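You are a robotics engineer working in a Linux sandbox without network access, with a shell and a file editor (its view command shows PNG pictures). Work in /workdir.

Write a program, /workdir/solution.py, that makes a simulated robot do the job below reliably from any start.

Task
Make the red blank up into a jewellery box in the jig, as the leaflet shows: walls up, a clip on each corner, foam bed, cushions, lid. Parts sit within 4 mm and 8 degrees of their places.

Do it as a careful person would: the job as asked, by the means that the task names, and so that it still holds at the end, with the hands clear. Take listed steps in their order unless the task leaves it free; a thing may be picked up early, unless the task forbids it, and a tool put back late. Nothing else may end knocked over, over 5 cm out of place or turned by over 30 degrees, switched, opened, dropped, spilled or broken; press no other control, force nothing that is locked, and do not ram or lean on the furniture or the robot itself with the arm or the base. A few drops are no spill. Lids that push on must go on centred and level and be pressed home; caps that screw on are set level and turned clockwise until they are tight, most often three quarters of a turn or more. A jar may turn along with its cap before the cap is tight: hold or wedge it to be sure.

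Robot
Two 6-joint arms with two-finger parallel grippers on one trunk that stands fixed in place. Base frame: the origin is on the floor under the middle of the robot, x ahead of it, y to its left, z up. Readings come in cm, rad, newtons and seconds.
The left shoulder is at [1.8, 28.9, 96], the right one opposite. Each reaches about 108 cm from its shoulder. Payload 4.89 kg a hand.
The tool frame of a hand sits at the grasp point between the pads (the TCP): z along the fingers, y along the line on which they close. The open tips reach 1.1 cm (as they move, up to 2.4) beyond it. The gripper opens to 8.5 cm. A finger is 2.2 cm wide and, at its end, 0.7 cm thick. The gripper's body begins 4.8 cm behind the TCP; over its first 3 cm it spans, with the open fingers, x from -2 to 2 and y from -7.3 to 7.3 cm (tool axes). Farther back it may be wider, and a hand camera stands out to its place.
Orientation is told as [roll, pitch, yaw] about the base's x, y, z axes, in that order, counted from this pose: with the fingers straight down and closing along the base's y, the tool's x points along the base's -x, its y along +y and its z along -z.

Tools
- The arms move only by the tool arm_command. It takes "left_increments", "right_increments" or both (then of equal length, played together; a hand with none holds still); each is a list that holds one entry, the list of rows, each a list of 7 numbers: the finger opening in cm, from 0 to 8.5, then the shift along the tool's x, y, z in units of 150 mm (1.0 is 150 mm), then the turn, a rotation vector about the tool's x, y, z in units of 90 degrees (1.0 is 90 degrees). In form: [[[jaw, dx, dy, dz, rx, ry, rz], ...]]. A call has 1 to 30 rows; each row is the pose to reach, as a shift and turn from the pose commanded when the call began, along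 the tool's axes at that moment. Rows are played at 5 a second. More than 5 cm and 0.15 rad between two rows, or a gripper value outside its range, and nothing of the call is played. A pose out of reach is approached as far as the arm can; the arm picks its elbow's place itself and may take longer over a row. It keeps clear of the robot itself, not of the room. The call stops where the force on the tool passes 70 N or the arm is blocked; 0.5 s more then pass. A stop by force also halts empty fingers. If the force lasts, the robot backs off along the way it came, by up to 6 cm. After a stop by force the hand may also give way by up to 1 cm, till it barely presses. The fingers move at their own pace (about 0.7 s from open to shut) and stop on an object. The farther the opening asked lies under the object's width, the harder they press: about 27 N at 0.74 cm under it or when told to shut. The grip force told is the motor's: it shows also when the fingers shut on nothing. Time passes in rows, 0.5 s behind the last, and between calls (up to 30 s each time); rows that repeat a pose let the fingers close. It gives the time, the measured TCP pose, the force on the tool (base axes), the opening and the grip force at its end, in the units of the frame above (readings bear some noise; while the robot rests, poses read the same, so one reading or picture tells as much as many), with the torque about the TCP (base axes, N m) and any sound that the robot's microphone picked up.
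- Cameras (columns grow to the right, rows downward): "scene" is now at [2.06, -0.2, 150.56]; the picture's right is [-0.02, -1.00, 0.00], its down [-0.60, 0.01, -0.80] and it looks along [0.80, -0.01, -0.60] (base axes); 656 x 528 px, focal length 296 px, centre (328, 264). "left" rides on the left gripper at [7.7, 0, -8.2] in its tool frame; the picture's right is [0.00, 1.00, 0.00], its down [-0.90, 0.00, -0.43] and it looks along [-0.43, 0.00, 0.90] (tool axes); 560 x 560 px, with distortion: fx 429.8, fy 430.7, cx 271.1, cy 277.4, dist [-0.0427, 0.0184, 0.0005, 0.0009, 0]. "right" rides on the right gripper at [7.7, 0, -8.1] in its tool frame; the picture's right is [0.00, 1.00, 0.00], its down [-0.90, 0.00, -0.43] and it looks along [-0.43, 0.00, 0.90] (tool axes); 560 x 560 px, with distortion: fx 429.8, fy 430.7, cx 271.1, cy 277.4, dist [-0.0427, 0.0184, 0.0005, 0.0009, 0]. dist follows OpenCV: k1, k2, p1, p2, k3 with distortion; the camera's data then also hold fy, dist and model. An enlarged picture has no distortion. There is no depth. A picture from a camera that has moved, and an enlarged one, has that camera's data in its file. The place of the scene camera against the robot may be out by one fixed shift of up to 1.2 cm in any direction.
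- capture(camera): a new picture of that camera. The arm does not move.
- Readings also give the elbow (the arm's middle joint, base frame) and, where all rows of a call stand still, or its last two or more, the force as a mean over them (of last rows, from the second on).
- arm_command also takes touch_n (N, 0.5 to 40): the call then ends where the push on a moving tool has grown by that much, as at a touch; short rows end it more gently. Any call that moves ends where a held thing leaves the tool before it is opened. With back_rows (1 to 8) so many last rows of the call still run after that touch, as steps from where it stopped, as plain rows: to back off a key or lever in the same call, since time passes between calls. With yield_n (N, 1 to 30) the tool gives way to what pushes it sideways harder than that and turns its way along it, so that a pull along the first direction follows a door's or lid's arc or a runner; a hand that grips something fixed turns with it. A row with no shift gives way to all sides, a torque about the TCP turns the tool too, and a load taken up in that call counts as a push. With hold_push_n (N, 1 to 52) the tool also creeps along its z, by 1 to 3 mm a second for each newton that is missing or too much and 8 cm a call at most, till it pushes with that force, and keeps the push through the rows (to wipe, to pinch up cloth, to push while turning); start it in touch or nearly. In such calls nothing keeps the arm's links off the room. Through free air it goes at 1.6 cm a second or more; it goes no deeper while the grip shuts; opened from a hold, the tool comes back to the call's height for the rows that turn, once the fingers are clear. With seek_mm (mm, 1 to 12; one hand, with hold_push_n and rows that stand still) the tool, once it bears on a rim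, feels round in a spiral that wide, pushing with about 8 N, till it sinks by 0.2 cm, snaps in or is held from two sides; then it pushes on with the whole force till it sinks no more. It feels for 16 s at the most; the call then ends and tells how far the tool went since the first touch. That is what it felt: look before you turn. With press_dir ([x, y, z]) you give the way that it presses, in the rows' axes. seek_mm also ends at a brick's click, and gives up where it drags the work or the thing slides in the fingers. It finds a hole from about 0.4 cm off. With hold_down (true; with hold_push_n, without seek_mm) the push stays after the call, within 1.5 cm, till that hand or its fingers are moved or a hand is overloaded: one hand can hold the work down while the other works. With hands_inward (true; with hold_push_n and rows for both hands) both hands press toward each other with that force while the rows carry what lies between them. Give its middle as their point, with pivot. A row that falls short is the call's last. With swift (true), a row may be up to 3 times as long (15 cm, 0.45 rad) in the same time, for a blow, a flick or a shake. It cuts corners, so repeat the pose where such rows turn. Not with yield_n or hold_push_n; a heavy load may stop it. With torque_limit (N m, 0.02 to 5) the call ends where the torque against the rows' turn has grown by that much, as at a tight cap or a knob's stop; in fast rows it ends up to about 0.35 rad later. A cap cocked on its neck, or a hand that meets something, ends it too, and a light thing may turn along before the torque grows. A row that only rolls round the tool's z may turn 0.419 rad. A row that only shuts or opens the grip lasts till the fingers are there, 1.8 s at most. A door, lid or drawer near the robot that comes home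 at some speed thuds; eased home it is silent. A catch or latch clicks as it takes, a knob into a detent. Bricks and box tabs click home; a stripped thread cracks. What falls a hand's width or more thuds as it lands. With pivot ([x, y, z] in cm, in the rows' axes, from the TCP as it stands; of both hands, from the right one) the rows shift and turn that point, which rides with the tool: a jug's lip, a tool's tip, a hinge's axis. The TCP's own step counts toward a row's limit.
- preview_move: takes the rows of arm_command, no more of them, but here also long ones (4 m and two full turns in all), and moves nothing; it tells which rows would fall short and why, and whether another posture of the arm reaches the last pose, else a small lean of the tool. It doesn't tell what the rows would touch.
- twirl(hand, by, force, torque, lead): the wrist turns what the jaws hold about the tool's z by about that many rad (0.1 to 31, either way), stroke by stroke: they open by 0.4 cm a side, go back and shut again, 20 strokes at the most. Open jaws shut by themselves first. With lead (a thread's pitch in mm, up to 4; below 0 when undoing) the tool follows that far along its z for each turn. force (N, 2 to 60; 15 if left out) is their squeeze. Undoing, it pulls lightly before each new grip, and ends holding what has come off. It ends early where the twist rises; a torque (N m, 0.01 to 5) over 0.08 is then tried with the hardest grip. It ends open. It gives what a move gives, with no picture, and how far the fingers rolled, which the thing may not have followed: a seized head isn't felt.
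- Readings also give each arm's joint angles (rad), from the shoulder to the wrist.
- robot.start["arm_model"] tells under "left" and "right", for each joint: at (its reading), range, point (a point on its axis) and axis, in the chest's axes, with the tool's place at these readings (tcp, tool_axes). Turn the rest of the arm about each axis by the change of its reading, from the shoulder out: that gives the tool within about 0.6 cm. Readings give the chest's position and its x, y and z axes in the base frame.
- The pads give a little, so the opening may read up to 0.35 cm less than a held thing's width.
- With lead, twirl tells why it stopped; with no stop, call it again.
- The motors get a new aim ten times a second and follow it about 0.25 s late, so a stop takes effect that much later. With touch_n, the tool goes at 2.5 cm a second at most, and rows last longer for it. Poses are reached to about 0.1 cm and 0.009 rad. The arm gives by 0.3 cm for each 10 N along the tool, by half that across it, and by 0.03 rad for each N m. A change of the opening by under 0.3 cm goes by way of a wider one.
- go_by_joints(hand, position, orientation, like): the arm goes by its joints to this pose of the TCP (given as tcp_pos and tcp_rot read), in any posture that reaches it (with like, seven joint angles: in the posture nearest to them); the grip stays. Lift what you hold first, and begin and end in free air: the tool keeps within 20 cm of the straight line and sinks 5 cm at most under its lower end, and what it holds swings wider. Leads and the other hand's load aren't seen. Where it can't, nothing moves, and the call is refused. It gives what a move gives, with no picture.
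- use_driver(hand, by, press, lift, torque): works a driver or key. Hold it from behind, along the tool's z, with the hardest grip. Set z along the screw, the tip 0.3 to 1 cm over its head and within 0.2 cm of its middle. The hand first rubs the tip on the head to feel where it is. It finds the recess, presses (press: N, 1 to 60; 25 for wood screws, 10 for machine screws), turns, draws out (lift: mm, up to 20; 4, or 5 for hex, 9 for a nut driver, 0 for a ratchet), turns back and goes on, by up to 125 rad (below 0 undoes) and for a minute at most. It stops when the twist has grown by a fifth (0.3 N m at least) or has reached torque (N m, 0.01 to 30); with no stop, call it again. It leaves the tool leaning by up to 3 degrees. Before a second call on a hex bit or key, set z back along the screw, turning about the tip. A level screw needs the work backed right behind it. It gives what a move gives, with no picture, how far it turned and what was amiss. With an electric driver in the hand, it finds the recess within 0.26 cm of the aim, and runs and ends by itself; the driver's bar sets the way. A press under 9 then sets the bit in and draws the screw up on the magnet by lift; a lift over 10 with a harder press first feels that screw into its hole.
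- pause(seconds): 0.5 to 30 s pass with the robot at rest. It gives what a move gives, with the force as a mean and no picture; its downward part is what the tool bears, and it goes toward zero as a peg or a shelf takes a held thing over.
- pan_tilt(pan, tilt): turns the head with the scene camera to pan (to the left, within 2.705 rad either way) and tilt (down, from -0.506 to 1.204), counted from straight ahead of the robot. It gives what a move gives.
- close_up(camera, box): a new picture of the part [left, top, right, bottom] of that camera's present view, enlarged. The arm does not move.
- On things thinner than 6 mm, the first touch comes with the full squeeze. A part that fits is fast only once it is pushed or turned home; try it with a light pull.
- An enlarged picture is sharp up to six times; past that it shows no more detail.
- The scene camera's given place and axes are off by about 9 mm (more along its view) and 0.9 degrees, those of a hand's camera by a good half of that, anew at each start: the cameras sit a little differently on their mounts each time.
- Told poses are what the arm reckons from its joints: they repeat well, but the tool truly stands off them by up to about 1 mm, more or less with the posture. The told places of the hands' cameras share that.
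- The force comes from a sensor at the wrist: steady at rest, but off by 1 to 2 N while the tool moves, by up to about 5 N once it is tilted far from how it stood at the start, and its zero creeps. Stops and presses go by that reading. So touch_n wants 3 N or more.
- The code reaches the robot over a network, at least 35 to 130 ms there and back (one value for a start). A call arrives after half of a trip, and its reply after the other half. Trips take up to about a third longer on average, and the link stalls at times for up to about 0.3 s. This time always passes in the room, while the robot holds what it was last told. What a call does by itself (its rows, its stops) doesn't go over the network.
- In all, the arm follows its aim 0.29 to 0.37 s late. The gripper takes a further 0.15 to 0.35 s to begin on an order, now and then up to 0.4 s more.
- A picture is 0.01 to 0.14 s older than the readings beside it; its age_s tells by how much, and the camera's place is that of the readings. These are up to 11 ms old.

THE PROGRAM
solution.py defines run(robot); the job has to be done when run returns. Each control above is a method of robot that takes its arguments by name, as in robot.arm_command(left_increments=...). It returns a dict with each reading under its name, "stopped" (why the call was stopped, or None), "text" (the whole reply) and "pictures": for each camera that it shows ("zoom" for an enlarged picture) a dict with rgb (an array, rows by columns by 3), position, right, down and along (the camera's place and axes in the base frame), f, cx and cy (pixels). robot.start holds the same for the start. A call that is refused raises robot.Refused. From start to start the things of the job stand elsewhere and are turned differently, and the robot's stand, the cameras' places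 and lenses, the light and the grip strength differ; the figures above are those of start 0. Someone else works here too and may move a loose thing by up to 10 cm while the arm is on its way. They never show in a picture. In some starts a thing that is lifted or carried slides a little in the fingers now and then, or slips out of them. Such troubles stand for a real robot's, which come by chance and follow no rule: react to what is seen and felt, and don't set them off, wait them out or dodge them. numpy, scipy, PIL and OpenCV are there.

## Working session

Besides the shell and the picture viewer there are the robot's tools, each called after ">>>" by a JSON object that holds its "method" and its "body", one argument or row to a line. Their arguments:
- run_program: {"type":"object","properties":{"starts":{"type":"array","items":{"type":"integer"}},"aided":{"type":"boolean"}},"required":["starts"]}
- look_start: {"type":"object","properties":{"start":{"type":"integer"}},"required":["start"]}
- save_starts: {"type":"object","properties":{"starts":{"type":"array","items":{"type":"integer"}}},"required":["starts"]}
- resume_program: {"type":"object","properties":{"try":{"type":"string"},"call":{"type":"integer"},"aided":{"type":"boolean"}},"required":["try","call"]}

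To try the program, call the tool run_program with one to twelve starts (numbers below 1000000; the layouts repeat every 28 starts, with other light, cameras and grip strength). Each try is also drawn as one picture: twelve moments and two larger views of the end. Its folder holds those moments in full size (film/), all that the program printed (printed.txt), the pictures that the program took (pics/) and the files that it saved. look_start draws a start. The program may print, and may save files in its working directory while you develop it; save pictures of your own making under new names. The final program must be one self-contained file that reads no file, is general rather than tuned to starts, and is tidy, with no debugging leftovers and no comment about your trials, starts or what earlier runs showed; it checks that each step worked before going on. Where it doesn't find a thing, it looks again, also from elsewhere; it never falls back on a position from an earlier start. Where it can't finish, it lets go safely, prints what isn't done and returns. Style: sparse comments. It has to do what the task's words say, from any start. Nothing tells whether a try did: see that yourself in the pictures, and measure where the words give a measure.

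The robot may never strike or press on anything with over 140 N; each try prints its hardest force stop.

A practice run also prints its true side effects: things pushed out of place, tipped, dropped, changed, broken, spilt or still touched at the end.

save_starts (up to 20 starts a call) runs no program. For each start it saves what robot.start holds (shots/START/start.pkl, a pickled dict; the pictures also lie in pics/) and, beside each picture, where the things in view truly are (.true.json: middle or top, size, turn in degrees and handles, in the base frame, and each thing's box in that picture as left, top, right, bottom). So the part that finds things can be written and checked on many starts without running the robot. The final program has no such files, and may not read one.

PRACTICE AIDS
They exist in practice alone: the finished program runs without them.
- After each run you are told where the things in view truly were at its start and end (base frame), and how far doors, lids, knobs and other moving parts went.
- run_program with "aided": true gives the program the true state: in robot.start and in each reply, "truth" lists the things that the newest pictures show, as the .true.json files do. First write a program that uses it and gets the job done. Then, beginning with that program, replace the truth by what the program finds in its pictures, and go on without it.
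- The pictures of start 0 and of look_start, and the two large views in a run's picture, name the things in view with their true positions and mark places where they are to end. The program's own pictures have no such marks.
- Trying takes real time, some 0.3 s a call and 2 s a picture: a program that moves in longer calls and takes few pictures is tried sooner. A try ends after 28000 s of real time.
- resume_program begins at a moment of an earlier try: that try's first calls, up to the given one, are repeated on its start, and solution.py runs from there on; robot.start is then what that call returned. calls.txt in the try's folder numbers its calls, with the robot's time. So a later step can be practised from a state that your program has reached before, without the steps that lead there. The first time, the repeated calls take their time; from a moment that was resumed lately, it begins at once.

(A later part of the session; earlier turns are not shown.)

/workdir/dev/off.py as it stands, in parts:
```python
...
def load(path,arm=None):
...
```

```bash
cd /workdir/dev; cat c7_bench.py
```

```text
# ---------------------------------------------------------------- looking and handling

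SWEEP = [(-4, 17), (-5, 4), (13, 10), (15, -5), (13, -18), (15, -31), (6, -42), (-5, -32), (-5, -15)]
LEFT_SWEEP = [(0, 42), (-4, 26), (12, 32), (8, 54), (-8, 52)]


class Part:
    def __init__(self, kind, T):
        self.kind, self.shape, self.pose, self.fitted = kind, kind.shape, T, False


class Bench:
    """The two arms and what they know of the bench."""

    def __init__(self, robot):
        self.left, self.right = Arm(robot, 'left'), Arm(robot, 'right')
        self.J, self.fixed, self.parts, self.views = None, [], [], []
        self.front = self.end = -np.inf

    def at(self, x, y, z=0.0):
        return apply(self.J, (x, y, z))

    def ground(self, without=None):
        return Ground(self.J, self.fixed + [(p.shape, p.pose) for p in self.parts if p is not without])

    def screens(self, point, without=None):
        """The things that may hide a place from a camera."""
        solids = self.fixed[2:] + [(p.shape, p.pose) for p in self.parts if p is not without]
        near = [(shape, T) for shape, T in solids if shape.depth(apply(inv(T), point)) < 9]
        return [(FIXTURE, self.J, -0.15)] + [(shape, T, -0.05) for shape, T in near]

    def on_table(self, points):
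        q = apply(inv(self.J), points)
        return (q[..., 0] > self.front - 0.5) & (q[..., 0] < 27) & (q[..., 1] > self.end - 0.5) & (q[..., 1] < 62)

    def travel(self, arm, target, ground, load=np.zeros((0, 3)), jaw=None, hold=2):
        """Goes to a pose, no higher over the things on the way than it has to."""
        route = [arm.aim] + arm.spins(arm.aim, target)
        points = np.vstack([hand_points(arm.jaw)[::4], hand_points(arm.jaw if jaw is None else jaw)[::4], load])
        steps = [between(A, B, k) for A, B in zip(route, route[1:]) for k in (0, 0.33, 0.67)] + [target]
        lifts = [(T[2, 3], ground.sunk(apply(T, points), -1).max() + 0.6) for T in steps]
        height = max((z + lift for z, lift in lifts if lift > 0), default=0)
        high = [raised(T, max(height - T[2, 3], 0)) for T in route]
        if high[0][2, 3] > route[0][2, 3]:
            high.insert(0, high[0])
        if high[-1][2, 3] > target[2, 3]:
            high += [high[-1], target]
        return arm.move(*high, step=4.7, swing=0.145, jaw=jaw, hold=hold)

    def sight(self, arm, point, distance, ground, lean, spin):
        """The reachable and clear pose nearest to the wanted one that looks at a point."""
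        for extra, more in itertools.product((0, 4, 9), (0, 0.1, 0.2, 0.3, 0.45, 0.6)):
            T = arm.sighting(point, distance + extra, lean + more, spin)
            posture = arm.posture(T)
            if posture and posture[0] > 2 and (not ground or ground.sunk(apply(T, hand_points(8.5)[::4]), -1).max() < -0.7):
                return T

    def viewpoints(self, arm, point, kind, ground, count):
        """Poses that show a part well and from different sides."""
        options = []
        marks = point + block((-0.4, 0.4), (-0.4, 0.4), (0.2,)) * kind.radius
        for lean, spin in itertools.product((0.05, 0.3, 0.55), np.linspace(-2.7, 2.7, 9)):
            T = self.sight(arm, point, 20 + 0.9 * kind.radius, ground, lean, spin)
            if T is not None:
                way = unit((T @ arm.mount)[:3, 3] - point)
                blocked = (ground.sunk(marks[:, None] + np.arange(1, 10, 0.15)[:, None] * way) > 0).any(1).mean()
                options.append((way[2] - blocked, way, spin, T))
        chosen = []
        while options and len(chosen) < count:
            worth = [w + 2 * min([0.6] + [np.linalg.norm(way - other[1]) for other in chosen]) for w, way, _, _ in options]
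            chosen.append(options.pop(int(np.argmax(worth))))
        chosen.sort(key=lambda option: option[2])
        now = arm.posture(arm.aim)
        return [option[3] for option in (chosen[::-1] if now and now[1] > 0 else chosen)]

    def shoot(self, arm, poses, ground, point=None, width=None):
        views = []
        for T in poses:
            if T is not None:
                self.travel(arm, T, ground, jaw=8.5) if ground else arm.go(T, jaw=8.5, hold=2)
                views.append(arm.look(point, width))
        return views

    def views_of(self, arm, kind, point, part=None, count=3):
        poses = self.viewpoints(arm, point, kind, self.ground(part), count)
        ground = self.ground()
        return self.shoot(arm, poses, ground, point, 2.4 * kind.radius + 3.5)

    def inspect(self, arm, kind, point, part=None):
        """The pose of a part of that kind near a point, or None."""
        views = self.views = self.views_of(arm, kind, point, part)
        found = kind.locate(views, point, self.on_table, self.screens(point, part))
        log('inspect', kind.name, point - self.J[:3, 3], [(f[0], f[1], round(np.degrees(tilt_of(f[2])))) for f in found[:2]], found and err(kind, found[0][2]))
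        save('inspect', views, kind=kind.name, point=point, J=self.J, balance=arm.balance, edges=(self.front, self.end))
        if found and kind.accepts(*found[0][:2]):
            return found[0][2]

    def calibration_views(self, arm, point, distance, ground, width):
        plan_ = [(0.3, -1.6, 0), (0.15, 0, 0), (0.55, 0, 3), (0.3, 1.6, 0), (0.45, 2.8, 0)]
        poses = [self.sight(arm, point, distance + extra, ground, lean, spin) for lean, spin, extra in plan_]
        return self.shoot(arm, poses, ground, point, width)

    def find_jig(self):
        """Finds the jig, and with it corrects the right camera's mount and colours."""
        arm = self.right
        for x, y in [(80, -10), (80, -32), (78, 10), (62, -12), (92, -15)]:
            views = self.shoot(arm, [self.sight(arm, np.array([x, y, 75.0]), 50, None, 0.45, -2.8)], None)
            match, J = jig_in(views[0], 75.0) if views else (0, None)
            if match < 0.55:
                continue
            views = self.calibration_views(arm, J[:3, 3], 27, None, 24)
            for hunt in (2.5, 1.0):
                J, agree = fit(views, JIG, J, [0.4, 0.3, 0.3, 0.2, 0.15, 0.1, 0.1], (3, 3, 3, 0.001, 0.001, 0.2), hunt=hunt, mount=True)
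            log('jig', match, agree, J[:3, 3], yaw_of(J))
            if agree > 0.6:
                self.J = level(J[:3, 3], yaw_of(J))
                arm.balance = grey_balance(views, J)
                self.fixed = [(FIXTURE, self.J), (BEHIND, self.J)]
                return
            arm.mount = arm.told_mount
        raise Trouble('the jig was not found')

    def overlook(self, arm, places, distance=34):
        """Wide views from straight above places in the jig's frame."""
        ground = self.ground()
        return self.shoot(arm, [self.sight(arm, self.at(x, y), distance, ground, 0.45, 2.8) for x, y in places], ground)

    def gather(self, arm, views, kind, count, z=0.0):
        """Up to that many parts of a kind that the views hint at, besides the known ones."""
        found = []
        for worth, point in sightings(views, kind, self.J[2, 3] + z, self.on_table)[:count + 5]:
            known = [p.pose[:3, 3] for p in self.parts if p.kind is kind]
            if len(found) == count or any(np.linalg.norm((point - q)[:2]) < 0.8 * kind.radius for q in known):
                continue
            T = self.inspect(arm, kind, point)
            if T is not None and all(np.linalg.norm(T[:3, 3] - q) > 0.5 * kind.radius for q in known):
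                found.append(Part(kind, T))
                self.parts.append(found[-1])
        return found

    def survey(self):
        views = self.overlook(self.right, SWEEP)
        self.front, self.end = table_edges(views, self.J)
        self.fixed += trays_in(views, self.J)
        save('survey', views, J=self.J, balance=self.right.balance)
        for kind, count, z in [(BED, 1, 0), (CUSHION, 2, 0), (CLIP, 4, 0), (BLANK, 1, RAILS)]:
            self.gather(self.right, views, kind, count, z)

    def search(self, arm, kind, near=None):
        """A part of that kind that is not known yet: looks round a place first, then everywhere."""
        rounds = [(arm, SWEEP if arm is self.right else LEFT_SWEEP, distance) for distance in (34, 27)]
        if near is not None:
            x, y, _ = apply(inv(self.J), near)
            rounds.insert(0, (arm, [(x, y + 6), (x, y - 6)], 36))
        for eye, places, distance in rounds:
            found = self.gather(eye, self.overlook(eye, places, distance), kind, 1, 0.7)
            if found:
                return found[0]
        raise Trouble(f'a {kind.name} was not found')

    def renew(self, arm, part):
        """Looks where a part is now."""
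        others = [p.pose[:3, 3] for p in self.parts if p.kind is part.kind and p is not part]
        T = self.inspect(arm, part.kind, part.pose[:3, 3], part)
        if T is None or any(np.linalg.norm(T[:3, 3] - q) < 0.5 * part.kind.radius for q in others):
            self.parts.remove(part)
            T = self.search(arm, part.kind, part.pose[:3, 3]).pose
            self.parts[-1] = part
        part.pose = T

    def take(self, arm, part, grasp, sure):
        """Grips a part, unless it is no longer there; tells whether the fingers hold it."""
        kind, tool = part.kind, part.pose @ grasp.tool
        back = shifted(tool, -6 * tool[:3, 2])
        self.travel(arm, back, self.ground(), jaw=grasp.opening)
        views, screens = [arm.look(part.pose[:3, 3], 2.4 * kind.radius + 1.5)], self.screens(part.pose[:3, 3], part)
        T = fit(views, kind.shape, part.pose, [0.25, 0.15, 0.1], (0.03, 0.03, 0.01, 0.003, 0.003, 0.02), screens=screens)[0]
        support = kind.support(views, T, screens)
        log('take', kind.name, support, T[:3, 3] - part.pose[:3, 3], err(kind, T))
        save('take', views, kind=kind.name, T=part.pose, J=self.J, balance=arm.balance)
        if kind.accepts(*support):
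            tool = T @ grasp.tool
        elif not sure:
            return False
        arm.move(shifted(tool, -3 * tool[:3, 2]), step=1.5, hold=1)
        arm.move(tool, step=0.6, hold=2, touch_n=6)
        if apart(arm.pose, tool)[0] < 0.35:
            arm.grip(grasp.width - 0.8)
            log('gripped', grasp.width, arm.gap, arm.force)
            if arm.holds(grasp.width):
                return True
        self.release(arm, grasp)
        return False

    def release(self, arm, grasp):
        arm.grip(grasp.opening)
        arm.move(shifted(arm.aim, -4 * arm.aim[:3, 2]), step=1.2)

    def in_hand(self, arm, kind, held):
        """The pose of a part in the hand, where it can only have slid and turned between the pads."""
        view, found = arm.look(apply(arm.pose, held[:3, 3]), 2.4 * kind.radius + 0.5), []
        pad = pose(EZ * (tip_reach(arm.gap) - 0.5))
        for angle, hunt in [(0, 0), (0, 0.7), (0.2, 0.7), (-0.2, 0.7), (0.45, 0.7), (-0.45, 0.7)]:
            T = arm.pose @ pad @ pose(R=turn(EY * angle)) @ inv(pad) @ held
            T = fit([view], kind.shape, T, [0.3, 0.2, 0.12, 0.08, 0.06], (0.3, 0.01, 0.3, 0.003, 0.15, 0.003), arm.pose[:3, :3], hunt=hunt)[0]
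            found.append((evidence(view, kind.shape, T) / kind.radius - 0.5 * abs(angle) - 0.2 * hunt, T))
        edges, T = max(found, key=lambda f: f[0])
        log('in hand', kind.name, [f[0] for f in found], (inv(arm.pose) @ T)[:3, 3] - held[:3, 3], turn_of(inv(arm.pose) @ T @ inv(held)), err(kind, T))
        save('hand', [view], kind=kind.name, held=held, T=T, J=self.J, balance=arm.balance)
        return inv(arm.pose) @ T if edges > 0.4 else None

    def carry(self, arm, part, grasp, target):
        """Takes a gripped part to a pose; gives its pose in the hand then, or None if it is not seen there."""
        held = inv(grasp.tool)
        self.travel(arm, target @ grasp.tool, self.ground(part), apply(held, part.kind.skin[::3]))
        part.pose = arm.pose @ held
        return self.in_hand(arm, part.kind, held) if arm.holds(grasp.width) else None

    def set_down(self, arm, part, grasp, target):
        held = self.carry(arm, part, grasp, raised(target, 1.3))
        if arm.holds(grasp.width):
            if held is not None and arm.posture(target @ inv(held)):
                arm.move(raised(target, 1.3) @ inv(held), step=1)
            arm.move(raised(arm.aim, -1.3 if held is not None else -2), step=0.4, hold=1, touch_n=4)
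            part.pose = target
        self.release(arm, grasp)

    def stages(self, arm, part, rests):
        """Targets for laying a part down on a free stretch of the board, in each of the given ways."""
        points = apply(self.J, block(np.arange(-11, 8), np.arange(-36, 40), (BOARD,)))
        worth = (np.minimum(self.ground(part).room(points) - part.kind.radius, 4.5)
                 - 0.1 * abs(np.linalg.norm((points - arm.base)[:, :2], axis=1) - 72))
        targets = []
        for _ in range(2):
            spot = points[worth.argmax()]
            worth[np.linalg.norm(points - spot, axis=1) < 9] -= 10
            for (cost, R), yaw in itertools.product(rests, np.arange(12) * pi / 6):
                targets.append((cost, pose(spot - EZ * (part.kind.shape.corners @ R[2]).min(), turn(EZ * yaw) @ R), False))
        return targets

    def pointing(self, arm, point, spin=0.0):
        """The most upright pose that puts the lowest edge of the shut finger tips on a point."""
        for lean in np.arange(0.03, 0.8, 0.05):
            T = arm.leaning(point, lean, spin)
            edge = -np.sign(T[2, :2].round(3)) * (1.1, 0.7)
            T = shifted(T, -T[:3, :3] @ (*edge, tip_reach(0)))
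            if all(posture and posture[0] > 1.5 for posture in map(arm.posture, (T, raised(T, 4)))):
                return T
        raise Trouble('the box is out of reach')

    def press(self, arm, point, force, depth, pull=(0, 0)):
        """Presses on a point with shut fingers, up to a force or a depth; gives how far down they got.

        Sideways the fingers give way, but for a pull that is a share of the push.
        """
        T = self.pointing(arm, point)
        self.travel(arm, raised(T, 1.5), self.ground(), jaw=0, hold=3)
        zero, push = arm.force, np.zeros(3)
        arm.move(T, step=0.6, hold=1)
        for _ in range(int(2 * depth + force / 5) + 3):
            aside = np.clip(0.025 * (push[:2] + np.multiply(pull, push[2])), -0.3, 0.3) * (push[2] > 4)
            arm.move(shifted(arm.aim, (*aside, -min(0.45, 0.03 * force))), hold=2)
            push, sunk = arm.force - zero, T[2, 3] - arm.pose[2, 3]
            if push[2] > force or sunk > depth or arm.stopped:
                break
        log('press', apply(inv(self.J), point), push, sunk)
        arm.move(shifted(arm.pose, -1.5 * T[:3, 2]), step=1.0)
        return sunk
```

```bash
cd /workdir/dev; cat c8_job.py; cat dbg.py e_3.py e_4.py off.py build.sh
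```

```text
# ---------------------------------------------------------------- the job

FLOOR = 0.32
BOX = blank_shape((pi / 2,) * 4)
PINCH = Grasp(np.eye(3), EZ, 0.2, 0, 1.1)


def pinch(hinge, along, side, pitch):
    """Tool pose that holds a wall near its crease, bent up by the pitch."""
    z, y = np.array([0, -cos(pitch), -sin(pitch)]), side * np.array([0, -sin(pitch), cos(pitch)])
    return hinge @ pose(EX * along - z * (0.6 + tip_reach(0.2)), np.column_stack([np.cross(y, z), y, z]))


def nearest_half_turn(T, yaw):
    return T @ level((0, 0, 0), pi * round(wrap(yaw - yaw_of(T)) / pi))


class Job(Bench):
    def loose(self, arm, kind):
        return [p for p in self.parts if p.kind is kind and not p.fitted] or [self.search(arm, kind)]

    def carry_blank(self, blank, folds):
        """Pinches a wall beside the rails and lays the blank on them."""
        arm, ground, options = self.right, self.ground(blank), []
        for k, end, side, half in itertools.product(range(4), (1, -1), (1, -1), (0, pi)):
            along, target = end * (HALF[1 - k % 2] - 1.45), self.J @ level((0, 0, RAILS + 0.1), half)
            best = [min((strain(arm, pinch(T @ HINGES[k], along, side, t), PINCH, ground) + t, t) for t in (0.44, 0.56, 0.7, 0.84))
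                    for T in (blank.pose, target)]
            options.append((best[0][0] + best[1][0] + apart(blank.pose, target)[1], k, along, side, best[0][1], best[1][1], target))
        cost, k, along, side, first, last, target = min(options, key=lambda option: option[0])
        log('pinch', cost, k, along, side, first, last)
        if cost == np.inf:
            raise Trouble('the blank is out of reach')
        hinge, most = blank.pose @ HINGES[k], min((last + 0.09) / 0.57, 1.05)
        tool = pinch(hinge, along, side, first)
        back = shifted(tool, hinge[:3, :3] @ turn(EX * folds[k]) @ EY * 3.5)
        self.travel(arm, back, self.ground(), jaw=PINCH.opening)
        if arm.move(tool, step=0.8, hold=2, touch_n=8):
            arm.grip(0)
        if not arm.holds(PINCH.width):
            arm.move(back, step=1.5, jaw=PINCH.opening)
            return
        # The wall springs back: bent this far, it carries the base about level.
        folds[k] = max(folds[k], 0.57 * most - 0.09)
        arm.move(pinch(hinge, along, side, most), swing=0.1, hold=1)
        arm.move(raised(pinch(hinge, along, side, last), 0.8), step=1, swing=0.1)
        load = apply(inv(pinch(pose(), along, side, last)) @ pose(R=turn(EX * (last - folds[k]))) @ inv(HINGES[k]), BLANK.skin[::7])
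        tool = pinch(target @ HINGES[k] @ pose(EY * 0.3), along, side, last)
        if self.travel(arm, raised(tool, 1.5), ground, load):
            arm.move(raised(tool, 0.05), step=0.5, hold=2, touch_n=6)
        blank.pose = level((*(arm.pose @ inv(tool) @ target)[:2, 3], target[2, 3]), yaw_of(target))
        blank.shape = blank_shape(folds, unseen=np.flatnonzero(folds))
        arm.grip(1.6)
        arm.move(shifted(arm.aim, -3 * arm.aim[:3, 2]), step=1)

    def slide_blank(self, blank, target):
        """Slides the blank along the rails under the tips of the open fingers."""
        arm, top = self.right, raised(blank.pose, 0.1)
        for lean, half in itertools.product(np.arange(0, 0.6, 0.08), (0, pi)):
            R = target[:3, :3].T @ self.J[:3, :3] @ turn(-EY * lean) @ DOWN @ turn(EZ * half)
            tool = pose(EZ * 1.1 * sin(lean) - R[:, 2] * tip_reach(8.5), R)
            if all(arm.posture(raised(T @ tool, 3)) for T in (top, target)):
                break
        self.travel(arm, raised(top @ tool, 1.2), self.ground(), jaw=8.5)
        arm.move(raised(top @ tool, -0.4), step=0.5, hold=2)
        pressed = arm.pose
        arm.move(target @ inv(blank.pose) @ arm.aim, step=0.2, swing=0.04, hold=3)
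        log('slid', arm.force, (inv(target @ inv(blank.pose) @ pressed) @ arm.pose)[:3, 3])
        arm.move(raised(arm.aim, 2), step=0.7)
        blank.pose = target

    def lay_blank(self, blank):
        arm, folds = self.right, np.zeros(4)
        for attempt in range(9):
            if attempt:
                yaw = yaw_of(blank.pose)
                self.renew(arm, blank)
                blank.pose = nearest_half_turn(blank.pose, yaw)
            if tilt_of(blank.pose) < 0.1:
                blank.pose = level(blank.pose[:3, 3], yaw_of(blank.pose))
                blank.pose = fit(self.views, blank.shape, blank.pose, [0.5, 0.3, 0.2, 0.1], (1, 1, 0.3, 0.005, 0.005, 0.1))[0]
            target = nearest_half_turn(self.J @ level((0, 0, RAILS + 0.1)), yaw_of(blank.pose))
            off, angle = apart(blank.pose, target)
            log('blank', (inv(self.J) @ blank.pose)[:3, 3], off, angle, walls())
            if off < 0.3 and angle < 0.035:
                return
            if off < 2.5 and angle < 0.45:
                self.slide_blank(blank, level((*target[:2, 3], blank.pose[2, 3]), yaw_of(target)))
            else:
                self.carry_blank(blank, folds)
        raise Trouble('the blank does not lie square on the jig')

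    def raise_walls(self):
        """Presses the blank home, corner by corner: all four walls at once would jam on the rails."""
        arm = self.right
        blank = self.loose(arm, BLANK)[0]
        self.lay_blank(blank)
        blank.shape, blank.pose = BOX, self.J @ level((0, 0, FLOOR - 0.1))
        self.press(arm, self.at(0, 0, RAILS + 0.2), 30, 0.8)
        for x, y in [(2.6, -3.9), (2.6, 3.9), (-2.6, 3.9), (-2.6, -3.9)]:
            for s in (1, -1):
                self.press(arm, self.at(s * x, s * y, RAILS), 45, RAILS - 0.5, -0.2 * s * unit((x, y)))
            if self.press(arm, self.at(0, 0, RAILS), 52, RAILS - FLOOR - 0.1) < RAILS - FLOOR - 0.15:
                continue
            self.press(arm, self.at(0, 0, FLOOR + 0.2), 20, 1)
            views = self.views_of(arm, BLANK, self.at(0, 0, 2), blank)
            T, agree = fit(views, blank_shape((1.52,) * 4), blank.pose, [0.4, 0.3, 0.2], screens=[(FIXTURE, self.J, -0.05)])
            log('box', agree, (inv(self.J) @ T)[:3, 3], turn_of(T), walls())
            save('box', views, J=self.J, balance=arm.balance)
            if agree > 0.4 and apart(T, blank.pose)[0] < 0.35:
                blank.fitted = True
                return
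        raise Trouble('the walls did not go up')

    def bring(self, part, grasps, seats, rests):
        """Grips a part so that it can go to one of its seats; where it lies badly, lays it down anew first."""
        arm, tried, before = self.right, [], None
        for attempt in range(12):
            self.renew(arm, part)
            targets = [(-attempt, seat, True) for seat in seats] + self.stages(arm, part, rests)
            cost, grasp, target = plan(arm, part.pose, grasps, targets, self.ground(part), tried)
            if grasp is None:
                break
            tool = part.pose @ grasp.tool
            log('plan', cost, target[0], (inv(self.J) @ target[1])[:3, 3], 'width', grasp.width, 'leans', pi - tilt_of(tool), pi - tilt_of(target[1] @ grasp.tool), 'strains', strain(arm, tool, grasp, self.ground(part)), strain(arm, target[1] @ grasp.tool, grasp, self.ground(part)))
            sure, before = before is not None and apart(before, part.pose)[0] < 0.2, part.pose
            if not self.take(arm, part, grasp, sure):
                tried += [tool] * sure
            elif target[2]:
                return grasp, target[1]
            else:
                self.set_down(arm, part, grasp, target[1])
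        raise Trouble(f'a {part.kind.name} could not be picked up')

    def seated(self, part, seat):
        """Looks whether a part sits in its seat."""
        part.pose = seat
        views, screens = self.views_of(self.right, part.kind, seat[:3, 3], part), self.screens(seat[:3, 3], part)
        T = fit(views, part.shape, seat, [0.4, 0.25, 0.15, 0.1], (0.3, 0.3, 0.3, 0.1, 0.1, 0.1), screens=screens)[0]
        support, (off, angle) = part.kind.support(views, T, screens), apart(T, seat)
        log('seated', part.kind.name, support, (T - seat)[:3, 3], angle, err(part.kind, seat))
        save('seated', views, kind=part.kind.name, seat=seat, J=self.J, balance=self.right.balance)
        part.fitted = part.kind.accepts(*support) and off < 0.28 and angle < 0.1
        return part.fitted

    def push_clip(self, part, grasp, seat):
        """Catches both walls from outside, draws them upright and pushes the clip down over them."""
        arm, outward = self.right, seat[:3, :3] @ (-1, -1, 0)

        def at(out, up):
            return shifted(seat, out * outward + up * EZ)

        held = self.carry(arm, part, grasp, at(0.35, 2.4))
        if held is None:
            return False
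        arm.settle(at(0.35, 1.9) @ inv(held))
        if arm.move(at(0.35, 1.0) @ inv(held), step=0.25, hold=1, touch_n=4):
            arm.move(at(0, 1.0) @ inv(held), step=0.12, hold=1)
            arm.move(at(0, -0.2) @ inv(held), step=0.2, hold=2, touch_n=8)
        log('pushed', apply(inv(seat), (arm.pose @ held)[:3, 3]), arm.force, walls(arm)[0], err(CLIP, arm.pose @ held))
        part.pose = seat
        self.release(arm, grasp)
        return True

    def fit_clips(self):
        arm, grasps = self.right, clip_grasps()
        seats = [self.J @ level((4.18 * x, 5.68 * y, FLOOR + 2.33), atan2(y, x) + 0.75 * pi) for x, y in [(1, 1), (1, -1), (-1, 1), (-1, -1)]]
        rests = [(7, np.eye(3)), (12, turn(EX * pi / 2)), (12, turn(-EY * pi / 2)), (17, turn(EX * pi))]
        for _ in range(10):
            part = min(self.loose(arm, CLIP), key=lambda p: tilt_of(p.pose))
            grasp, seat = self.bring(part, grasps, seats, rests)
            if self.push_clip(part, grasp, seat) and self.seated(part, seat):
                seats = [other for other in seats if other is not seat]
            if not seats:
                return
        raise Trouble('a corner is without its clip')

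    def lower(self, part, grasp, seat, hover, outside):
        """Lowers a part into its seat, or over it; where it lands on a rim, shifts it off and tries again."""
        arm, shift = self.right, np.zeros(3)
        held = self.carry(arm, part, grasp, raised(seat, hover + 0.5))
        for attempt in range(8 if held is not None else 0):
            tool = shifted(seat, shift) @ inv(held)
            arm.settle(raised(tool, hover))
            force, torque = arm.force, arm.torque
            arm.move(raised(tool, -0.15), step=0.25, hold=2, touch_n=4)
            short = arm.pose[2, 3] - tool[2, 3]
            log('lower', shift, short, arm.force - force, arm.torque - torque, walls(arm), err(part.kind, arm.pose @ held))
            arm.move(raised(arm.aim, -0.2), hold=3)
            short = arm.pose[2, 3] - tool[2, 3]
            log('   more', shift, short, arm.force - force, arm.torque - torque)
            if short < 0.3:
                part.pose = seat
                self.release(arm, grasp)
                return True
            if not arm.holds(grasp.width):
                break
            shift = turn(EZ * attempt * 2.4) @ EX * (0.12 + 0.03 * attempt)
            arm.move(raised(arm.aim, hover - short), step=0.5)
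            held = self.in_hand(arm, part.kind, held)
            if held is None:
                break
        return False

    def fit_bed(self):
        arm, grasps = self.right, handle_grasps(EX, 0.8, 1.7, 1.2, 0.8)
        seats = [self.J @ level((0, 0, FLOOR + 0.8), s * pi / 2) for s in (1, -1)]
        self.press(arm, self.at(0, 0, FLOOR + 0.6), 20, 1)
        log(walls(arm))
        for _ in range(3):
            part = self.loose(arm, BED)[0]
            grasp, seat = self.bring(part, grasps, seats, [(7, np.eye(3))])
            if self.lower(part, grasp, seat, 3.6, False) and self.seated(part, seat):
                return
        raise Trouble('the foam bed is not in the box')

    def fit_cushions(self):
        arm, grasps = self.right, cushion_grasps()
        seats = [self.J @ level((0, 2.75 * y, FLOOR + 1.35), s * pi / 2) for y in (1, -1) for s in (1, -1)]
        for _ in range(6):
            part = min(self.loose(arm, CUSHION), key=lambda p: tilt_of(p.pose))
            grasp, seat = self.bring(part, grasps, seats, [(7, np.eye(3)), (12, turn(EY * pi / 2)), (12, turn(-EY * pi / 2))])
            if self.lower(part, grasp, seat, 3.4, False) and self.seated(part, seat):
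                seats = [other for other in seats if apart(other, seat)[0] > 1]
            if not seats:
                return
        raise Trouble('a cushion is not in its pocket')

    def fetch_lid(self, grasps):
        """The left hand sets the lid on the blank's stand, where the right hand reaches it."""
        left = self.left
        self.travel(self.right, self.right.leaning([52, -48, 105], 0.2), self.ground(), jaw=8.5)
        views = self.calibration_views(left, self.at(0, 0, 2), 29, self.ground(), 24)
        log('left views', len(views))
        save('lcal', views, J=self.J)
        J, agree = fit(views, JIG, self.J, [0.4, 0.3, 0.3, 0.2, 0.15, 0.1, 0.1], (0.1, 0.1, 0.1, 0.001, 0.001, 0.005), hunt=1.5, mount=True, screens=self.screens(self.at(0, 0))[1:])
        log('left jig', agree, (J - self.J)[:3, 3], inv(left.told_mount) @ left.mount)
        left.balance = grey_balance(views, self.J)
        part = self.search(left, LID)
        stand = [(0, self.J @ level((-2, 20.5, RAILS + 1.5), s * pi / 2), True) for s in (1, -1)]
        cost, grasp, target = plan(left, part.pose, grasps, stand, self.ground(part))
        if self.take(left, part, grasp, False):
            self.set_down(left, part, grasp, target[1])
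        self.travel(left, left.leaning([50, 48, 105], 0.2), self.ground())

    def fit_lid(self):
        arm, grasps = self.right, handle_grasps(EY, 2.0, 2.0, 1.6, 0.8)
        self.fetch_lid(grasps)
        checkpoint(self, 'lid')
        self.put_lid()

    def put_lid(self):
        arm, grasps = self.right, handle_grasps(EY, 2.0, 2.0, 1.6, 0.8)
        seats = [self.J @ level((0, 0, FLOOR + 3.35), s * pi / 2) for s in (1, -1)]
        part = self.loose(arm, LID)[0]
        grasp, seat = self.bring(part, grasps, seats, [])
        self.lower(part, grasp, seat, 2.0, True) and self.seated(part, seat)

import pickle as _pk, time as _time, types as _types
_T0 = _time.time()
_LF = open('log.txt', 'w')
_LOG = {'n': 0, 'truth': {}}
def _fmt(x):
    if isinstance(x, (tuple, list)): return [_fmt(y) for y in x]
    if isinstance(x, (np.ndarray, float, np.floating)): return np.round(np.asarray(x, float), 3).tolist()
    return x
def log(*a):
    print('[%d %.0fs]' % (_LOG['n'], _time.time() - _T0), *[str(_fmt(x)).replace(',', '').replace("'", '') for x in a], file=_LF, flush=True)
def dump_view(v):
    return dict(png=cv2.imencode('.png', v.rgb)[1], f=v.f, centre=v.centre, hand=v.hand, gap=v.gap, side=v.arm.side, mount=v.arm.mount, told=v.arm.told_mount)
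def save(name, views=(), **kw):
    _pk.dump(dict(views=[dump_view(v) for v in views], truth=_LOG['truth'], **kw), open('%04d_%s.pkl' % (_LOG['n'], name), 'wb'))
class Spy:
    def __init__(s, robot):
        s.r = robot; s.start = robot.start; s.Refused = robot.Refused; _LOG['truth'] = robot.start.get('truth'); s.last = robot.start; s.verbose = False
    def __getattr__(s, name):
        fn = getattr(s.r, name)
        def call(**kw):
            r = fn(**kw); _LOG['n'] += 1
            if 'time_s' in r: s.last = r
            if r.get('pictures'): _LOG['truth'] = r.get('truth')
            extra = [l for l in r['text'].split('\n') if not l.startswith(('left', 'right', 'time', 'chest', 'head')) and 'times; it has' not in l]
            if name == 'arm_command':
                h = 'left' if 'left_increments' in kw else 'right'
                if s.verbose or [l for l in extra if not l.startswith('stop')] or r['stopped']:
                    log('  ', h, r[h + '_tcp_pos'], r[h + '_tcp_rot'], 'F', r[h + '_force'], 'gap', r[h + '_finger_gap'], r[h + '_finger_force'], (r['stopped'] or '')[:95], [l[:160] for l in extra if not l.startswith('stop')])
            elif extra: log('  ', name, extra)
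            return r
        return call
def truth(name):
    t = _LOG['truth'] or []
    if isinstance(t, dict): t = t['things']
    return [x for x in t if x['name'] == name]
NAMES = {'clip': 'corner clip', 'cushion': 'ring cushion', 'foam bed': 'foam bed', 'lid': 'ribboned lid', 'blank': 'red tray blank'}
def err(kind, T):
    ts = truth(NAMES[kind.name])
    if not ts: return 'no truth'
    t = min(ts, key=lambda t: np.linalg.norm(t['centre'] - T[:3, 3]))
    return 'ERR', np.round(T[:3, 3] - t['centre'], 2), t['tilt'], t['yaw']
def walls(arm=None):
    if arm is not None and _LOG['truth']: arm.look()
    return sorted((t['name'][15:-5], t['now']) for t in _LOG['truth'] or [] if 'red tray blank ' in t['name']), [(t['centre'], t['yaw'], t['tilt']) for t in truth('red tray blank')]
def checkpoint(b, name='state'):
    arms = {a.side: dict(mount=a.mount, balance=a.balance, aim=a.aim, jaw=a.jaw) for a in (b.left, b.right)}
    trays = [(TRAYS.index(s), T) for s, T in b.fixed if s in TRAYS]
    parts = [(p.kind.name, p.pose, p.fitted) for p in b.parts]
    r = b.right.robot
    _pk.dump(dict(arms=arms, J=b.J, trays=trays, parts=parts, edges=(b.front, b.end), start=dict(r.start), last={k: v for k, v in r.last.items() if k != 'pictures'}, n=_LOG['n']),
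             open('%04d_%s.ckp' % (_LOG['n'], name), 'wb'))
def restore(robot, path):
    d = _pk.load(open(path, 'rb')); robot.start = d['start']; robot.last = d['last']; _LOG['n'] = d['n']
    b = Job(robot); b.J = d['J']; b.front, b.end = d['edges']
    for a in (b.left, b.right):
        a.read(d['last']); a.__dict__.update(d['arms'][a.side])
    b.fixed = [(FIXTURE, b.J), (BEHIND, b.J)] + [(TRAYS[k], T) for k, T in d['trays']]
    for name, T, fitted in d['parts']:
        p = Part({k.name: k for k in (CLIP, CUSHION, BED, LID, BLANK)}[name], T); p.fitted = fitted; b.parts.append(p)
        if name == 'blank' and fitted: p.shape = BOX
    return b
def run(robot):
    robot = Spy(robot)
    b = Job(robot); L, R = b.left, b.right
    L.go(L.leaning([50, 48, 105], 0.2))
    b.find_jig(); b.survey()
    checkpoint(b, 'survey')
    b.raise_walls()
    checkpoint(b, 'walls')
def run(robot):
    robot = Spy(robot)
    b = restore(robot, '/workdir/runs/016_start13/0164_walls.ckp')
    b.fit_clips()
import pickle,types,glob,sys,os,time,json
for _f in sorted(glob.glob('/workdir/dev/c[0-9]_*.py')): exec(compile(open(_f).read(),_f,'exec'))
np.set_printoptions(precision=3,suppress=True,linewidth=160)
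def log(*a): print(*a)
def save(*a,**k): pass
_st=pickle.load(open('/workdir/shots/0/start.pkl','rb'))
def mkarm(side='right'): return Arm(types.SimpleNamespace(start=_st),side)
def load(path,arm=None):
    d=pickle.load(open(path,'rb')); vs=[]
    for v in d['views']:
        if arm is None or arm.side!=v['side']:
            arm=mkarm(v['side']); arm.mount=v['mount']; arm.told_mount=v['told']
        arm.gap=v['gap']
        vs.append(View(dict(rgb=cv2.imdecode(v['png'],1),f=v['f'],cx=v['centre'][0],cy=v['centre'][1]),v['hand'],arm))
    d['views']=vs
    return d
def draw(view,items,screens=(),im=None,r=1):
    im=view.rgb[...,::-1].copy() if im is None else im
    for k,(shape,T) in enumerate(items):
        _,uv,_=seen_edges(view,shape,T,screens)
        for p in uv: cv2.circle(im,tuple((p*16).round().astype(int)),int(r*16),[(0,255,0),(255,0,255),(255,255,0),(0,0,255)][k%4],-1,cv2.LINE_AA,4)
    return im
def sheet(ims,out='/workdir/v/a.png',cols=3,size=500):
    ims=[cv2.resize(i,(size,size),interpolation=cv2.INTER_AREA) for i in ims]
    while len(ims)%cols: ims.append(ims[0]*0)
    cv2.imwrite(out,np.vstack([np.hstack(ims[i:i+cols]) for i in range(0,len(ims),cols)]))
def things(d,name):
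    t=d['truth'] or []
    if isinstance(t,dict): t=t['things']
    return [x for x in t if x['name']==name]
def sharp(views,shape,Ts,screens=(),blur=1.0):
    s=[]
    for v,T in zip(views,Ts):
        _,uv,n=seen_edges(v,shape,T,screens)
        g=contrast(v,uv,n,0,blur)[:,0]; s.append(np.sqrt(g))
    return np.concatenate(s).mean()
def tune(views,make,p,Ts,steps=(0.08,0.04,0.02,0.01),reach=(0.08,0.05),slack=(1,1,1,.3,.3,.3),blur=1.0):
    p=dict(p)
    for st in steps:
        sh=make(**p); Ts=[fit([v],sh,T,reach,slack)[0] for v,T in zip(views,Ts)]
        best=sharp(views,sh,Ts,blur=blur)
        for k in p:
            for sg in (1,-1):
                while True:
                    q=dict(p); q[k]=round(p[k]+sg*st,3)
                    try: s=sharp(views,make(**q),Ts,blur=blur)
                    except Exception: break
                    if s>best: best,p=s,q
                    else: break
        print(st,best,p)
    return p,Ts
def wb(run):
    d=load(glob.glob(run+'/*_cal.pkl')[0]); cs=[]
    for v in d['views']:
        uv=v.project(apply(d['jig'],block(np.linspace(-3,3,9),np.linspace(-4,4,9),(0,))))
        cs.append(np.median(sample(v.rgb,uv),axis=0))
    c=np.mean([c/c.mean() for c in cs],axis=0)
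    return (1/c).astype(np.float32)
#!/bin/bash
cd /workdir; cat dev/c[0-9]_*.py dev/dbg.py dev/$1 > solution.py; python -c "import ast;ast.parse(open('solution.py').read())"
```

View /workdir/start0/pics/000_scene.png

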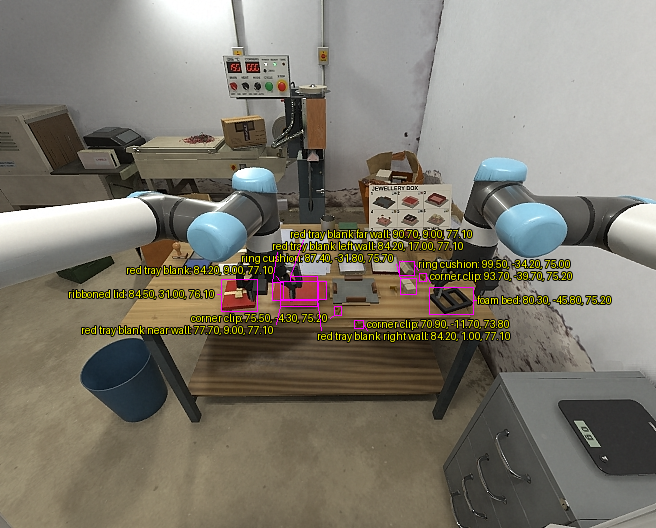

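```bash
cd /workdir; ls; ls runs | tail -20; ls runs/017_start13 | head -80; cat runs/017_start13/log.txt | tail -40; python -c "
import json
d=json.load(open('shots/0/pics/000_scene.true.json'))
d=d['things'] if isinstance(d,dict) else d
for t in d: print(t)
"
```

```text
dev
pics
runs
shots
solution.py
start0
tab.py
v
010_start19
010_start21
010_start27
010_start4
010_start5
010_start8
011_start1
011_start13
011_start8
012_start13
013_start13
014_start13
015_start13
016_start0
016_start1
016_start13
016_start4
016_start5
016_start8
017_start13
0170_inspect.pkl
0172_take.pkl
0177_hand.pkl
0204_clip.ckp
0204_seated.pkl
0210_inspect.pkl
0213_take.pkl
0218_hand.pkl
0245_clip.ckp
0245_seated.pkl
0251_inspect.pkl
0253_take.pkl
0259_hand.pkl
0286_clip.ckp
0286_seated.pkl
0292_inspect.pkl
0294_take.pkl
0299_hand.pkl
0309_inspect.pkl
0311_take.pkl
0316_hand.pkl
0326_inspect.pkl
0328_take.pkl
0334_hand.pkl
0344_inspect.pkl
0347_take.pkl
0353_hand.pkl
0380_clip.ckp
0380_seated.pkl
calls.txt
film
film.png
log.txt
pics
printed.txt
solution.py
[301 737s]    right [74.32 -18.44 77.55] [-0.003 -0.249 -1.574] F [-0.4 0.1 -0.3] gap 2.37 43.0 stopped in row 5 (right hand): the force on the tool changed by as much as was asked; the comma []
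[309 757s] inspect clip [-7.034 -16.986 0.12] [[8.119 0.913 179] [2.03 0.853 12]] [ERR [0.08 -0.03 0.14] 180 -90.0]
[309 758s] plan 16.511 12 [-7.0 -17.0 0.52] width 0.72 leans 0.776 0.785 strains 0.122 0.002
[311 764s] take clip [5.809 0.935] [-0.005 0.019 -0.001] [ERR [0.08 -0.01 0.14] 180 -90.0]
[314 772s] gripped 0.72 0.69 [-1.2 0.4 -1.3]
[316 781s] in hand clip [4.082 3.954 3.54 3.756 1.712 2.923] [-0.126 0.002 0.134] [-0.0 0.025 0.0] [ERR [0.12 -0.22 0.04] 90 -137.0]
[318 787s]    right [72.8 -16.81 77.96] [-0.007 -0.806 -0.515] F [-0.9 2.3 -0.3] gap 0.71 43.4 stopped in row 5 (right hand): the force on the tool changed by as much as was asked; the comma []
[326 807s] inspect clip [-7.034 -16.986 0.52] [[5.511 0.926 91] [1.132 0.896 89]] [ERR [0.04 -0.14 0.01] 90 -92.0]
[326 807s] plan 11.245 7 [-7.0 -17.0 0.12] width 0.72 leans 0.545 1.047 strains 0.066 0.302
[328 814s] take clip [6.02 0.93] [0.006 -0.033 -0.004] [ERR [0.05 -0.17 0.01] 90 -92.0]
[331 821s] gripped 0.72 0.71 [1.5 -0.7 0.5]
[334 838s] in hand clip [2.799 2.662 2.407 2.488 0.337 -0.044] [-0.058 0.003 -0.022] [0.0 -0.016 0.0] [ERR [-0.0 -0.15 -0.05] 1 59.0]
[344 863s] inspect clip [-7.034 -16.986 0.12] [[5.022 0.919 0] [3.197 0.907 4]] [ERR [0.06 -0.08 0.12] 0 60.0]
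[344 864s] plan 1.028 -3 [4.18 5.68 2.65] width 0.72 leans 0.269 0.262 strains 0.003 2.681
[347 874s] take clip [5.704 0.875] [0.011 -0.024 -0.0] [ERR [0.07 -0.11 0.12] 0 60.0]
[350 881s] gripped 0.72 0.71 [0.8 0.6 0.4]
[353 901s] in hand clip [3.838 3.699 2.06 2.188 0.273 0.693] [-0.039 0.002 0.064] [0.0 0.009 0.0] [ERR [-0.04 -0.13 -0.05] 0 0.0]
[354 903s]    right [84.42 5.2 82.11] [0.0 0.258 3.138] F [0.1 0.5 -0.4] gap 0.71 43.8  []
[355 907s]    right [84.4 5.25 81.14] [0.0 0.258 3.138] F [-1.7 1.0 0.5] gap 0.71 43.2  []
[356 909s] [-0.347 -0.344 0.942] [[far 82.1] [left 80.3] [near 88.5] [right 90.4]] [ERR [0.02 -0.1 -0.02] 1 0.0]
[357 914s]    right [84.07 4.91 81.17] [-0.002 0.26 3.14] F [1.4 2.1 0.1] gap 0.71 44.1  []
[358 915s] [-0.025 -0.011 0.973] [[far 87.7] [left 87.3] [near 84.6] [right 88.4]] [ERR [0.0 -0.13 0.01] 1 0.0]
[359 917s]    right [84.09 4.94 80.92] [-0.002 0.26 3.14] F [0.8 1.9 0.0] gap 0.69 44.2  []
[360 919s] [-0.044 -0.041 0.723] [[far 87.3] [left 87.5] [near 84.4] [right 86.8]] [ERR [0.02 -0.1 -0.04] 1 0.0]
[361 922s]    right [84.07 4.94 80.58] [0.0 0.26 3.14] F [1.3 1.8 0.7] gap 0.69 43.8  []
[362 924s] [-0.024 -0.036 0.385] [[far 87.9] [left 87.8] [near 83.8] [right 86.4]] [ERR [-0.0 -0.1 0.02] 1 0.0]
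[363 927s]    right [84.08 4.92 80.32] [0.0 0.26 3.138] F [0.7 2.0 0.6] gap 0.69 43.8  []
[364 928s] [-0.032 -0.013 0.125] [[far 88.1] [left 89.7] [near 83.8] [right 84.9]] [ERR [0.01 -0.13 -0.04] 1 0.0]
[365 932s]    right [84.07 4.94 80.14] [0.0 0.262 3.138] F [0.5 1.3 3.8] gap 0.69 43.2  []
[366 933s] [-0.027 -0.033 -0.053] [[far 89.5] [left 89.9] [near 82.8] [right 84.3]] [ERR [0.0 -0.11 -0.01] 1 0.0]
[367 936s]    right [84.07 4.94 80.16] [0.0 0.26 3.138] F [0.0 0.7 -0.4] gap 1.52 0.0  []
[368 938s]    right [83.01 4.95 83.85] [0.0 0.26 3.138] F [-0.1 0.8 -0.4] gap 1.52 0.1  []
[369 945s]    right [86.78 5.05 82.78] [-0.003 -0.182 0.382] F [0.4 0.4 -0.1] gap 0.0 34.0  []
[370 947s]    right [86.81 5.06 81.29] [-0.003 -0.182 0.382] F [0.2 0.5 -0.3] gap 0.0 34.2  []
[371 949s]    right [86.79 5.06 81.02] [-0.003 -0.183 0.382] F [0.0 0.7 3.7] gap 0.0 33.6  []
[372 951s]    right [86.8 5.06 80.98] [-0.003 -0.183 0.382] F [-0.7 -0.2 9.0] gap 0.0 33.7  []
[373 955s]    right [86.79 5.08 80.97] [-0.005 -0.189 0.382] F [0.1 0.1 15.2] gap 0.0 33.9  []
[373 955s] press [4.93 6.43 3.65] [-0.3 -0.3 15.3] 0.347
[374 957s]    right [86.5 4.96 82.38] [-0.005 -0.187 0.382] F [0.1 0.4 -0.6] gap 0.0 34.3  []
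[380 975s] seated clip [5.225 0.718] [0.065 0.054 0.06] 0.031 [ERR [-0.02 -0.14 0.04] 2 0.0]
{'name': 'red tray blank', 'centre': [84.2, 9.0, 77.1], 'size': [13.0, 10.0, 0.2], 'yaw': -90.0, 'tilt': 0, 'foot_top_z': [77.0, 77.2], 'box': [280, 281, 318, 300]}
{'name': 'corner clip', 'centre': [70.9, -11.7, 73.8], 'size': [2.4, 2.4, 1.6], 'yaw': -165.0, 'tilt': 180, 'foot_top_z': [73.0, 74.6], 'box': [354, 320, 363, 328]}
{'name': 'corner clip', 'centre': [93.7, -39.7, 75.2], 'size': [2.4, 2.4, 1.6], 'yaw': 28.0, 'tilt': 0, 'foot_top_z': [74.4, 76.0], 'box': [419, 273, 426, 281]}
{'name': 'corner clip', 'centre': [75.5, -4.3, 75.2], 'size': [2.4, 2.4, 1.6], 'yaw': -116.0, 'tilt': 0, 'foot_top_z': [74.4, 76.0], 'box': [334, 306, 341, 315]}
{'name': 'corner clip', 'centre': [86.1, -26.1, 75.2], 'size': [2.4, 2.4, 1.6], 'yaw': -93.0, 'tilt': 0, 'foot_top_z': [74.4, 76.0]}
{'name': 'foam bed', 'centre': [80.3, -45.8, 75.2], 'size': [12.1, 9.1, 1.6], 'yaw': 110.0, 'tilt': 0, 'foot_top_z': [74.4, 76.0], 'box': [429, 287, 473, 314]}
{'name': 'ring cushion', 'centre': [99.5, -34.2, 75.0], 'size': [3.6, 6.3, 2.7], 'yaw': 103.0, 'tilt': 33, 'foot_top_z': [72.9, 77.1], 'box': [399, 261, 414, 275]}
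{'name': 'ring cushion', 'centre': [87.4, -31.8, 75.7], 'size': [3.6, 6.3, 2.7], 'yaw': 104.0, 'tilt': 0, 'foot_top_z': [74.4, 77.1], 'box': [400, 278, 416, 294]}
{'name': 'ribboned lid', 'centre': [84.5, 31.0, 76.1], 'size': [14.5, 11.5, 3.5], 'yaw': -173.0, 'tilt': 0, 'foot_top_z': [74.4, 77.9], 'box': [221, 279, 257, 311]}
{'name': 'red tray blank near wall', 'centre': [77.7, 9.0, 77.1], 'handles': [[77.0, 11.1, 77.1]], 'moves': 'turns', 'axis': [0.0, 1.0, 0.0], 'pivot': [79.2, 9.0, 77.1], 'now': -0.0, 'shut_open': [90.0, 0.0], 'box': [280, 299, 317, 306]}
{'name': 'red tray blank left wall', 'centre': [84.2, 17.0, 77.1], 'handles': [[82.6, 17.7, 77.1]], 'moves': 'turns', 'axis': [1.0, 0.0, 0.0], 'pivot': [84.2, 15.5, 77.1], 'now': -0.0, 'shut_open': [90.0, 0.0], 'box': [272, 282, 283, 300]}
{'name': 'red tray blank right wall', 'centre': [84.2, 1.0, 77.1], 'handles': [[84.2, 0.3, 77.1]], 'moves': 'turns', 'axis': [-1.0, 0.0, 0.0], 'pivot': [84.2, 2.5, 77.1], 'now': -0.0, 'shut_open': [90.0, 0.0], 'box': [317, 281, 326, 299]}
{'name': 'red tray blank far wall', 'centre': [90.7, 9.0, 77.1], 'handles': [[91.4, 9.0, 77.1]], 'moves': 'turns', 'axis': [0.0, -1.0, 0.0], 'pivot': [89.2, 9.0, 77.1], 'now': -0.0, 'shut_open': [90.0, 0.0], 'box': [290, 276, 317, 281]}
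```

View /workdir/runs/017_start13/film.png

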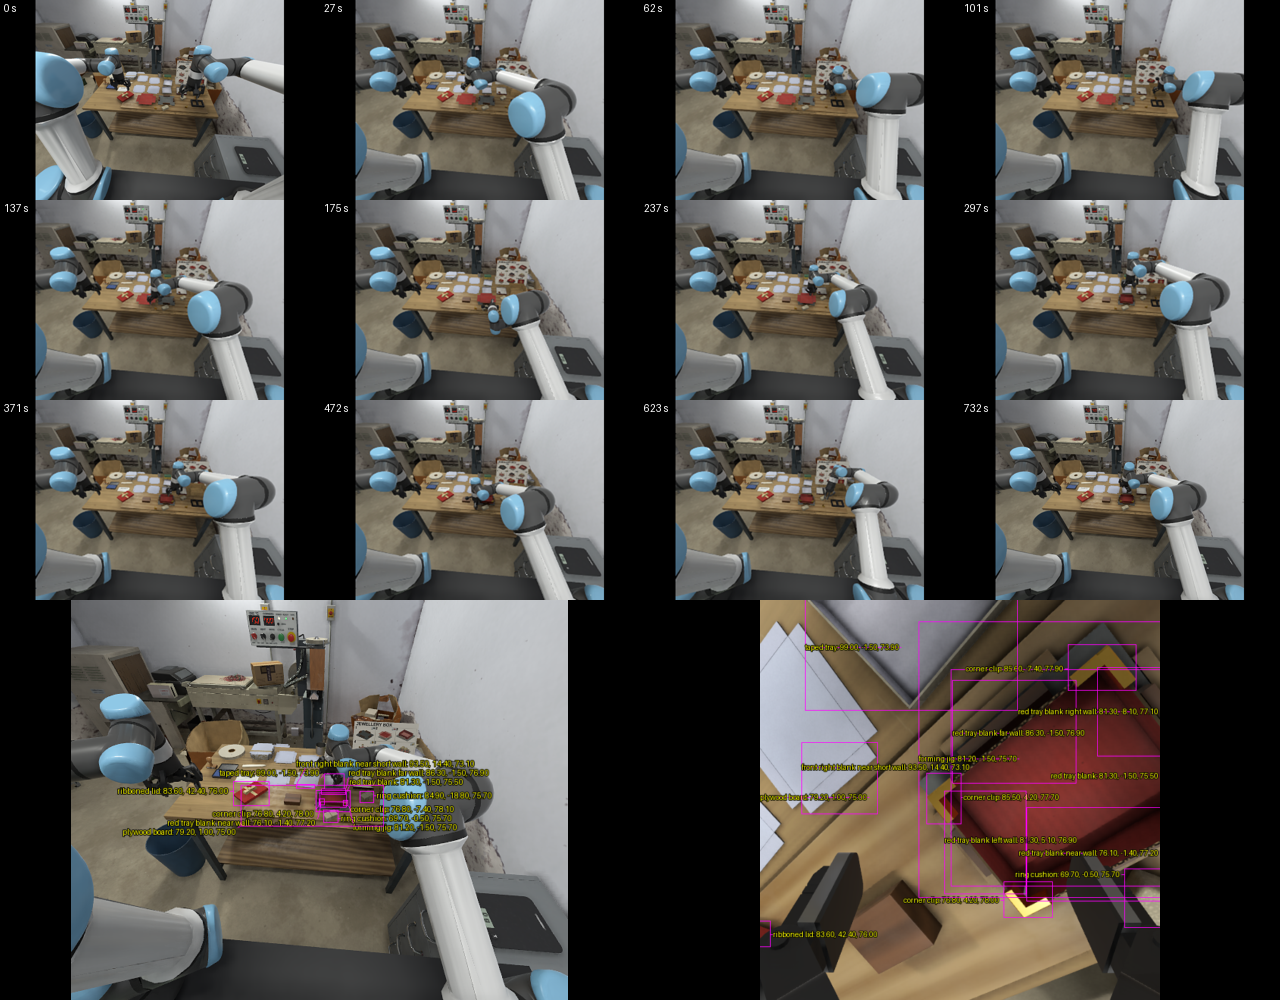

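```bash
cd /workdir; ls v pics | head -60; ls runs | head -30
```

```text
pics:

v:
a.png
b.png
c.png
003_start1
004_start0
005_start0
006_start1
006_start29
007_start1
007_start23
008_start1
009_start1
010_start0
010_start1
010_start12
010_start16
010_start19
010_start21
010_start27
010_start4
010_start5
010_start8
011_start1
011_start13
011_start8
012_start13
013_start13
014_start13
015_start13
016_start0
016_start1
016_start13
016_start4
```

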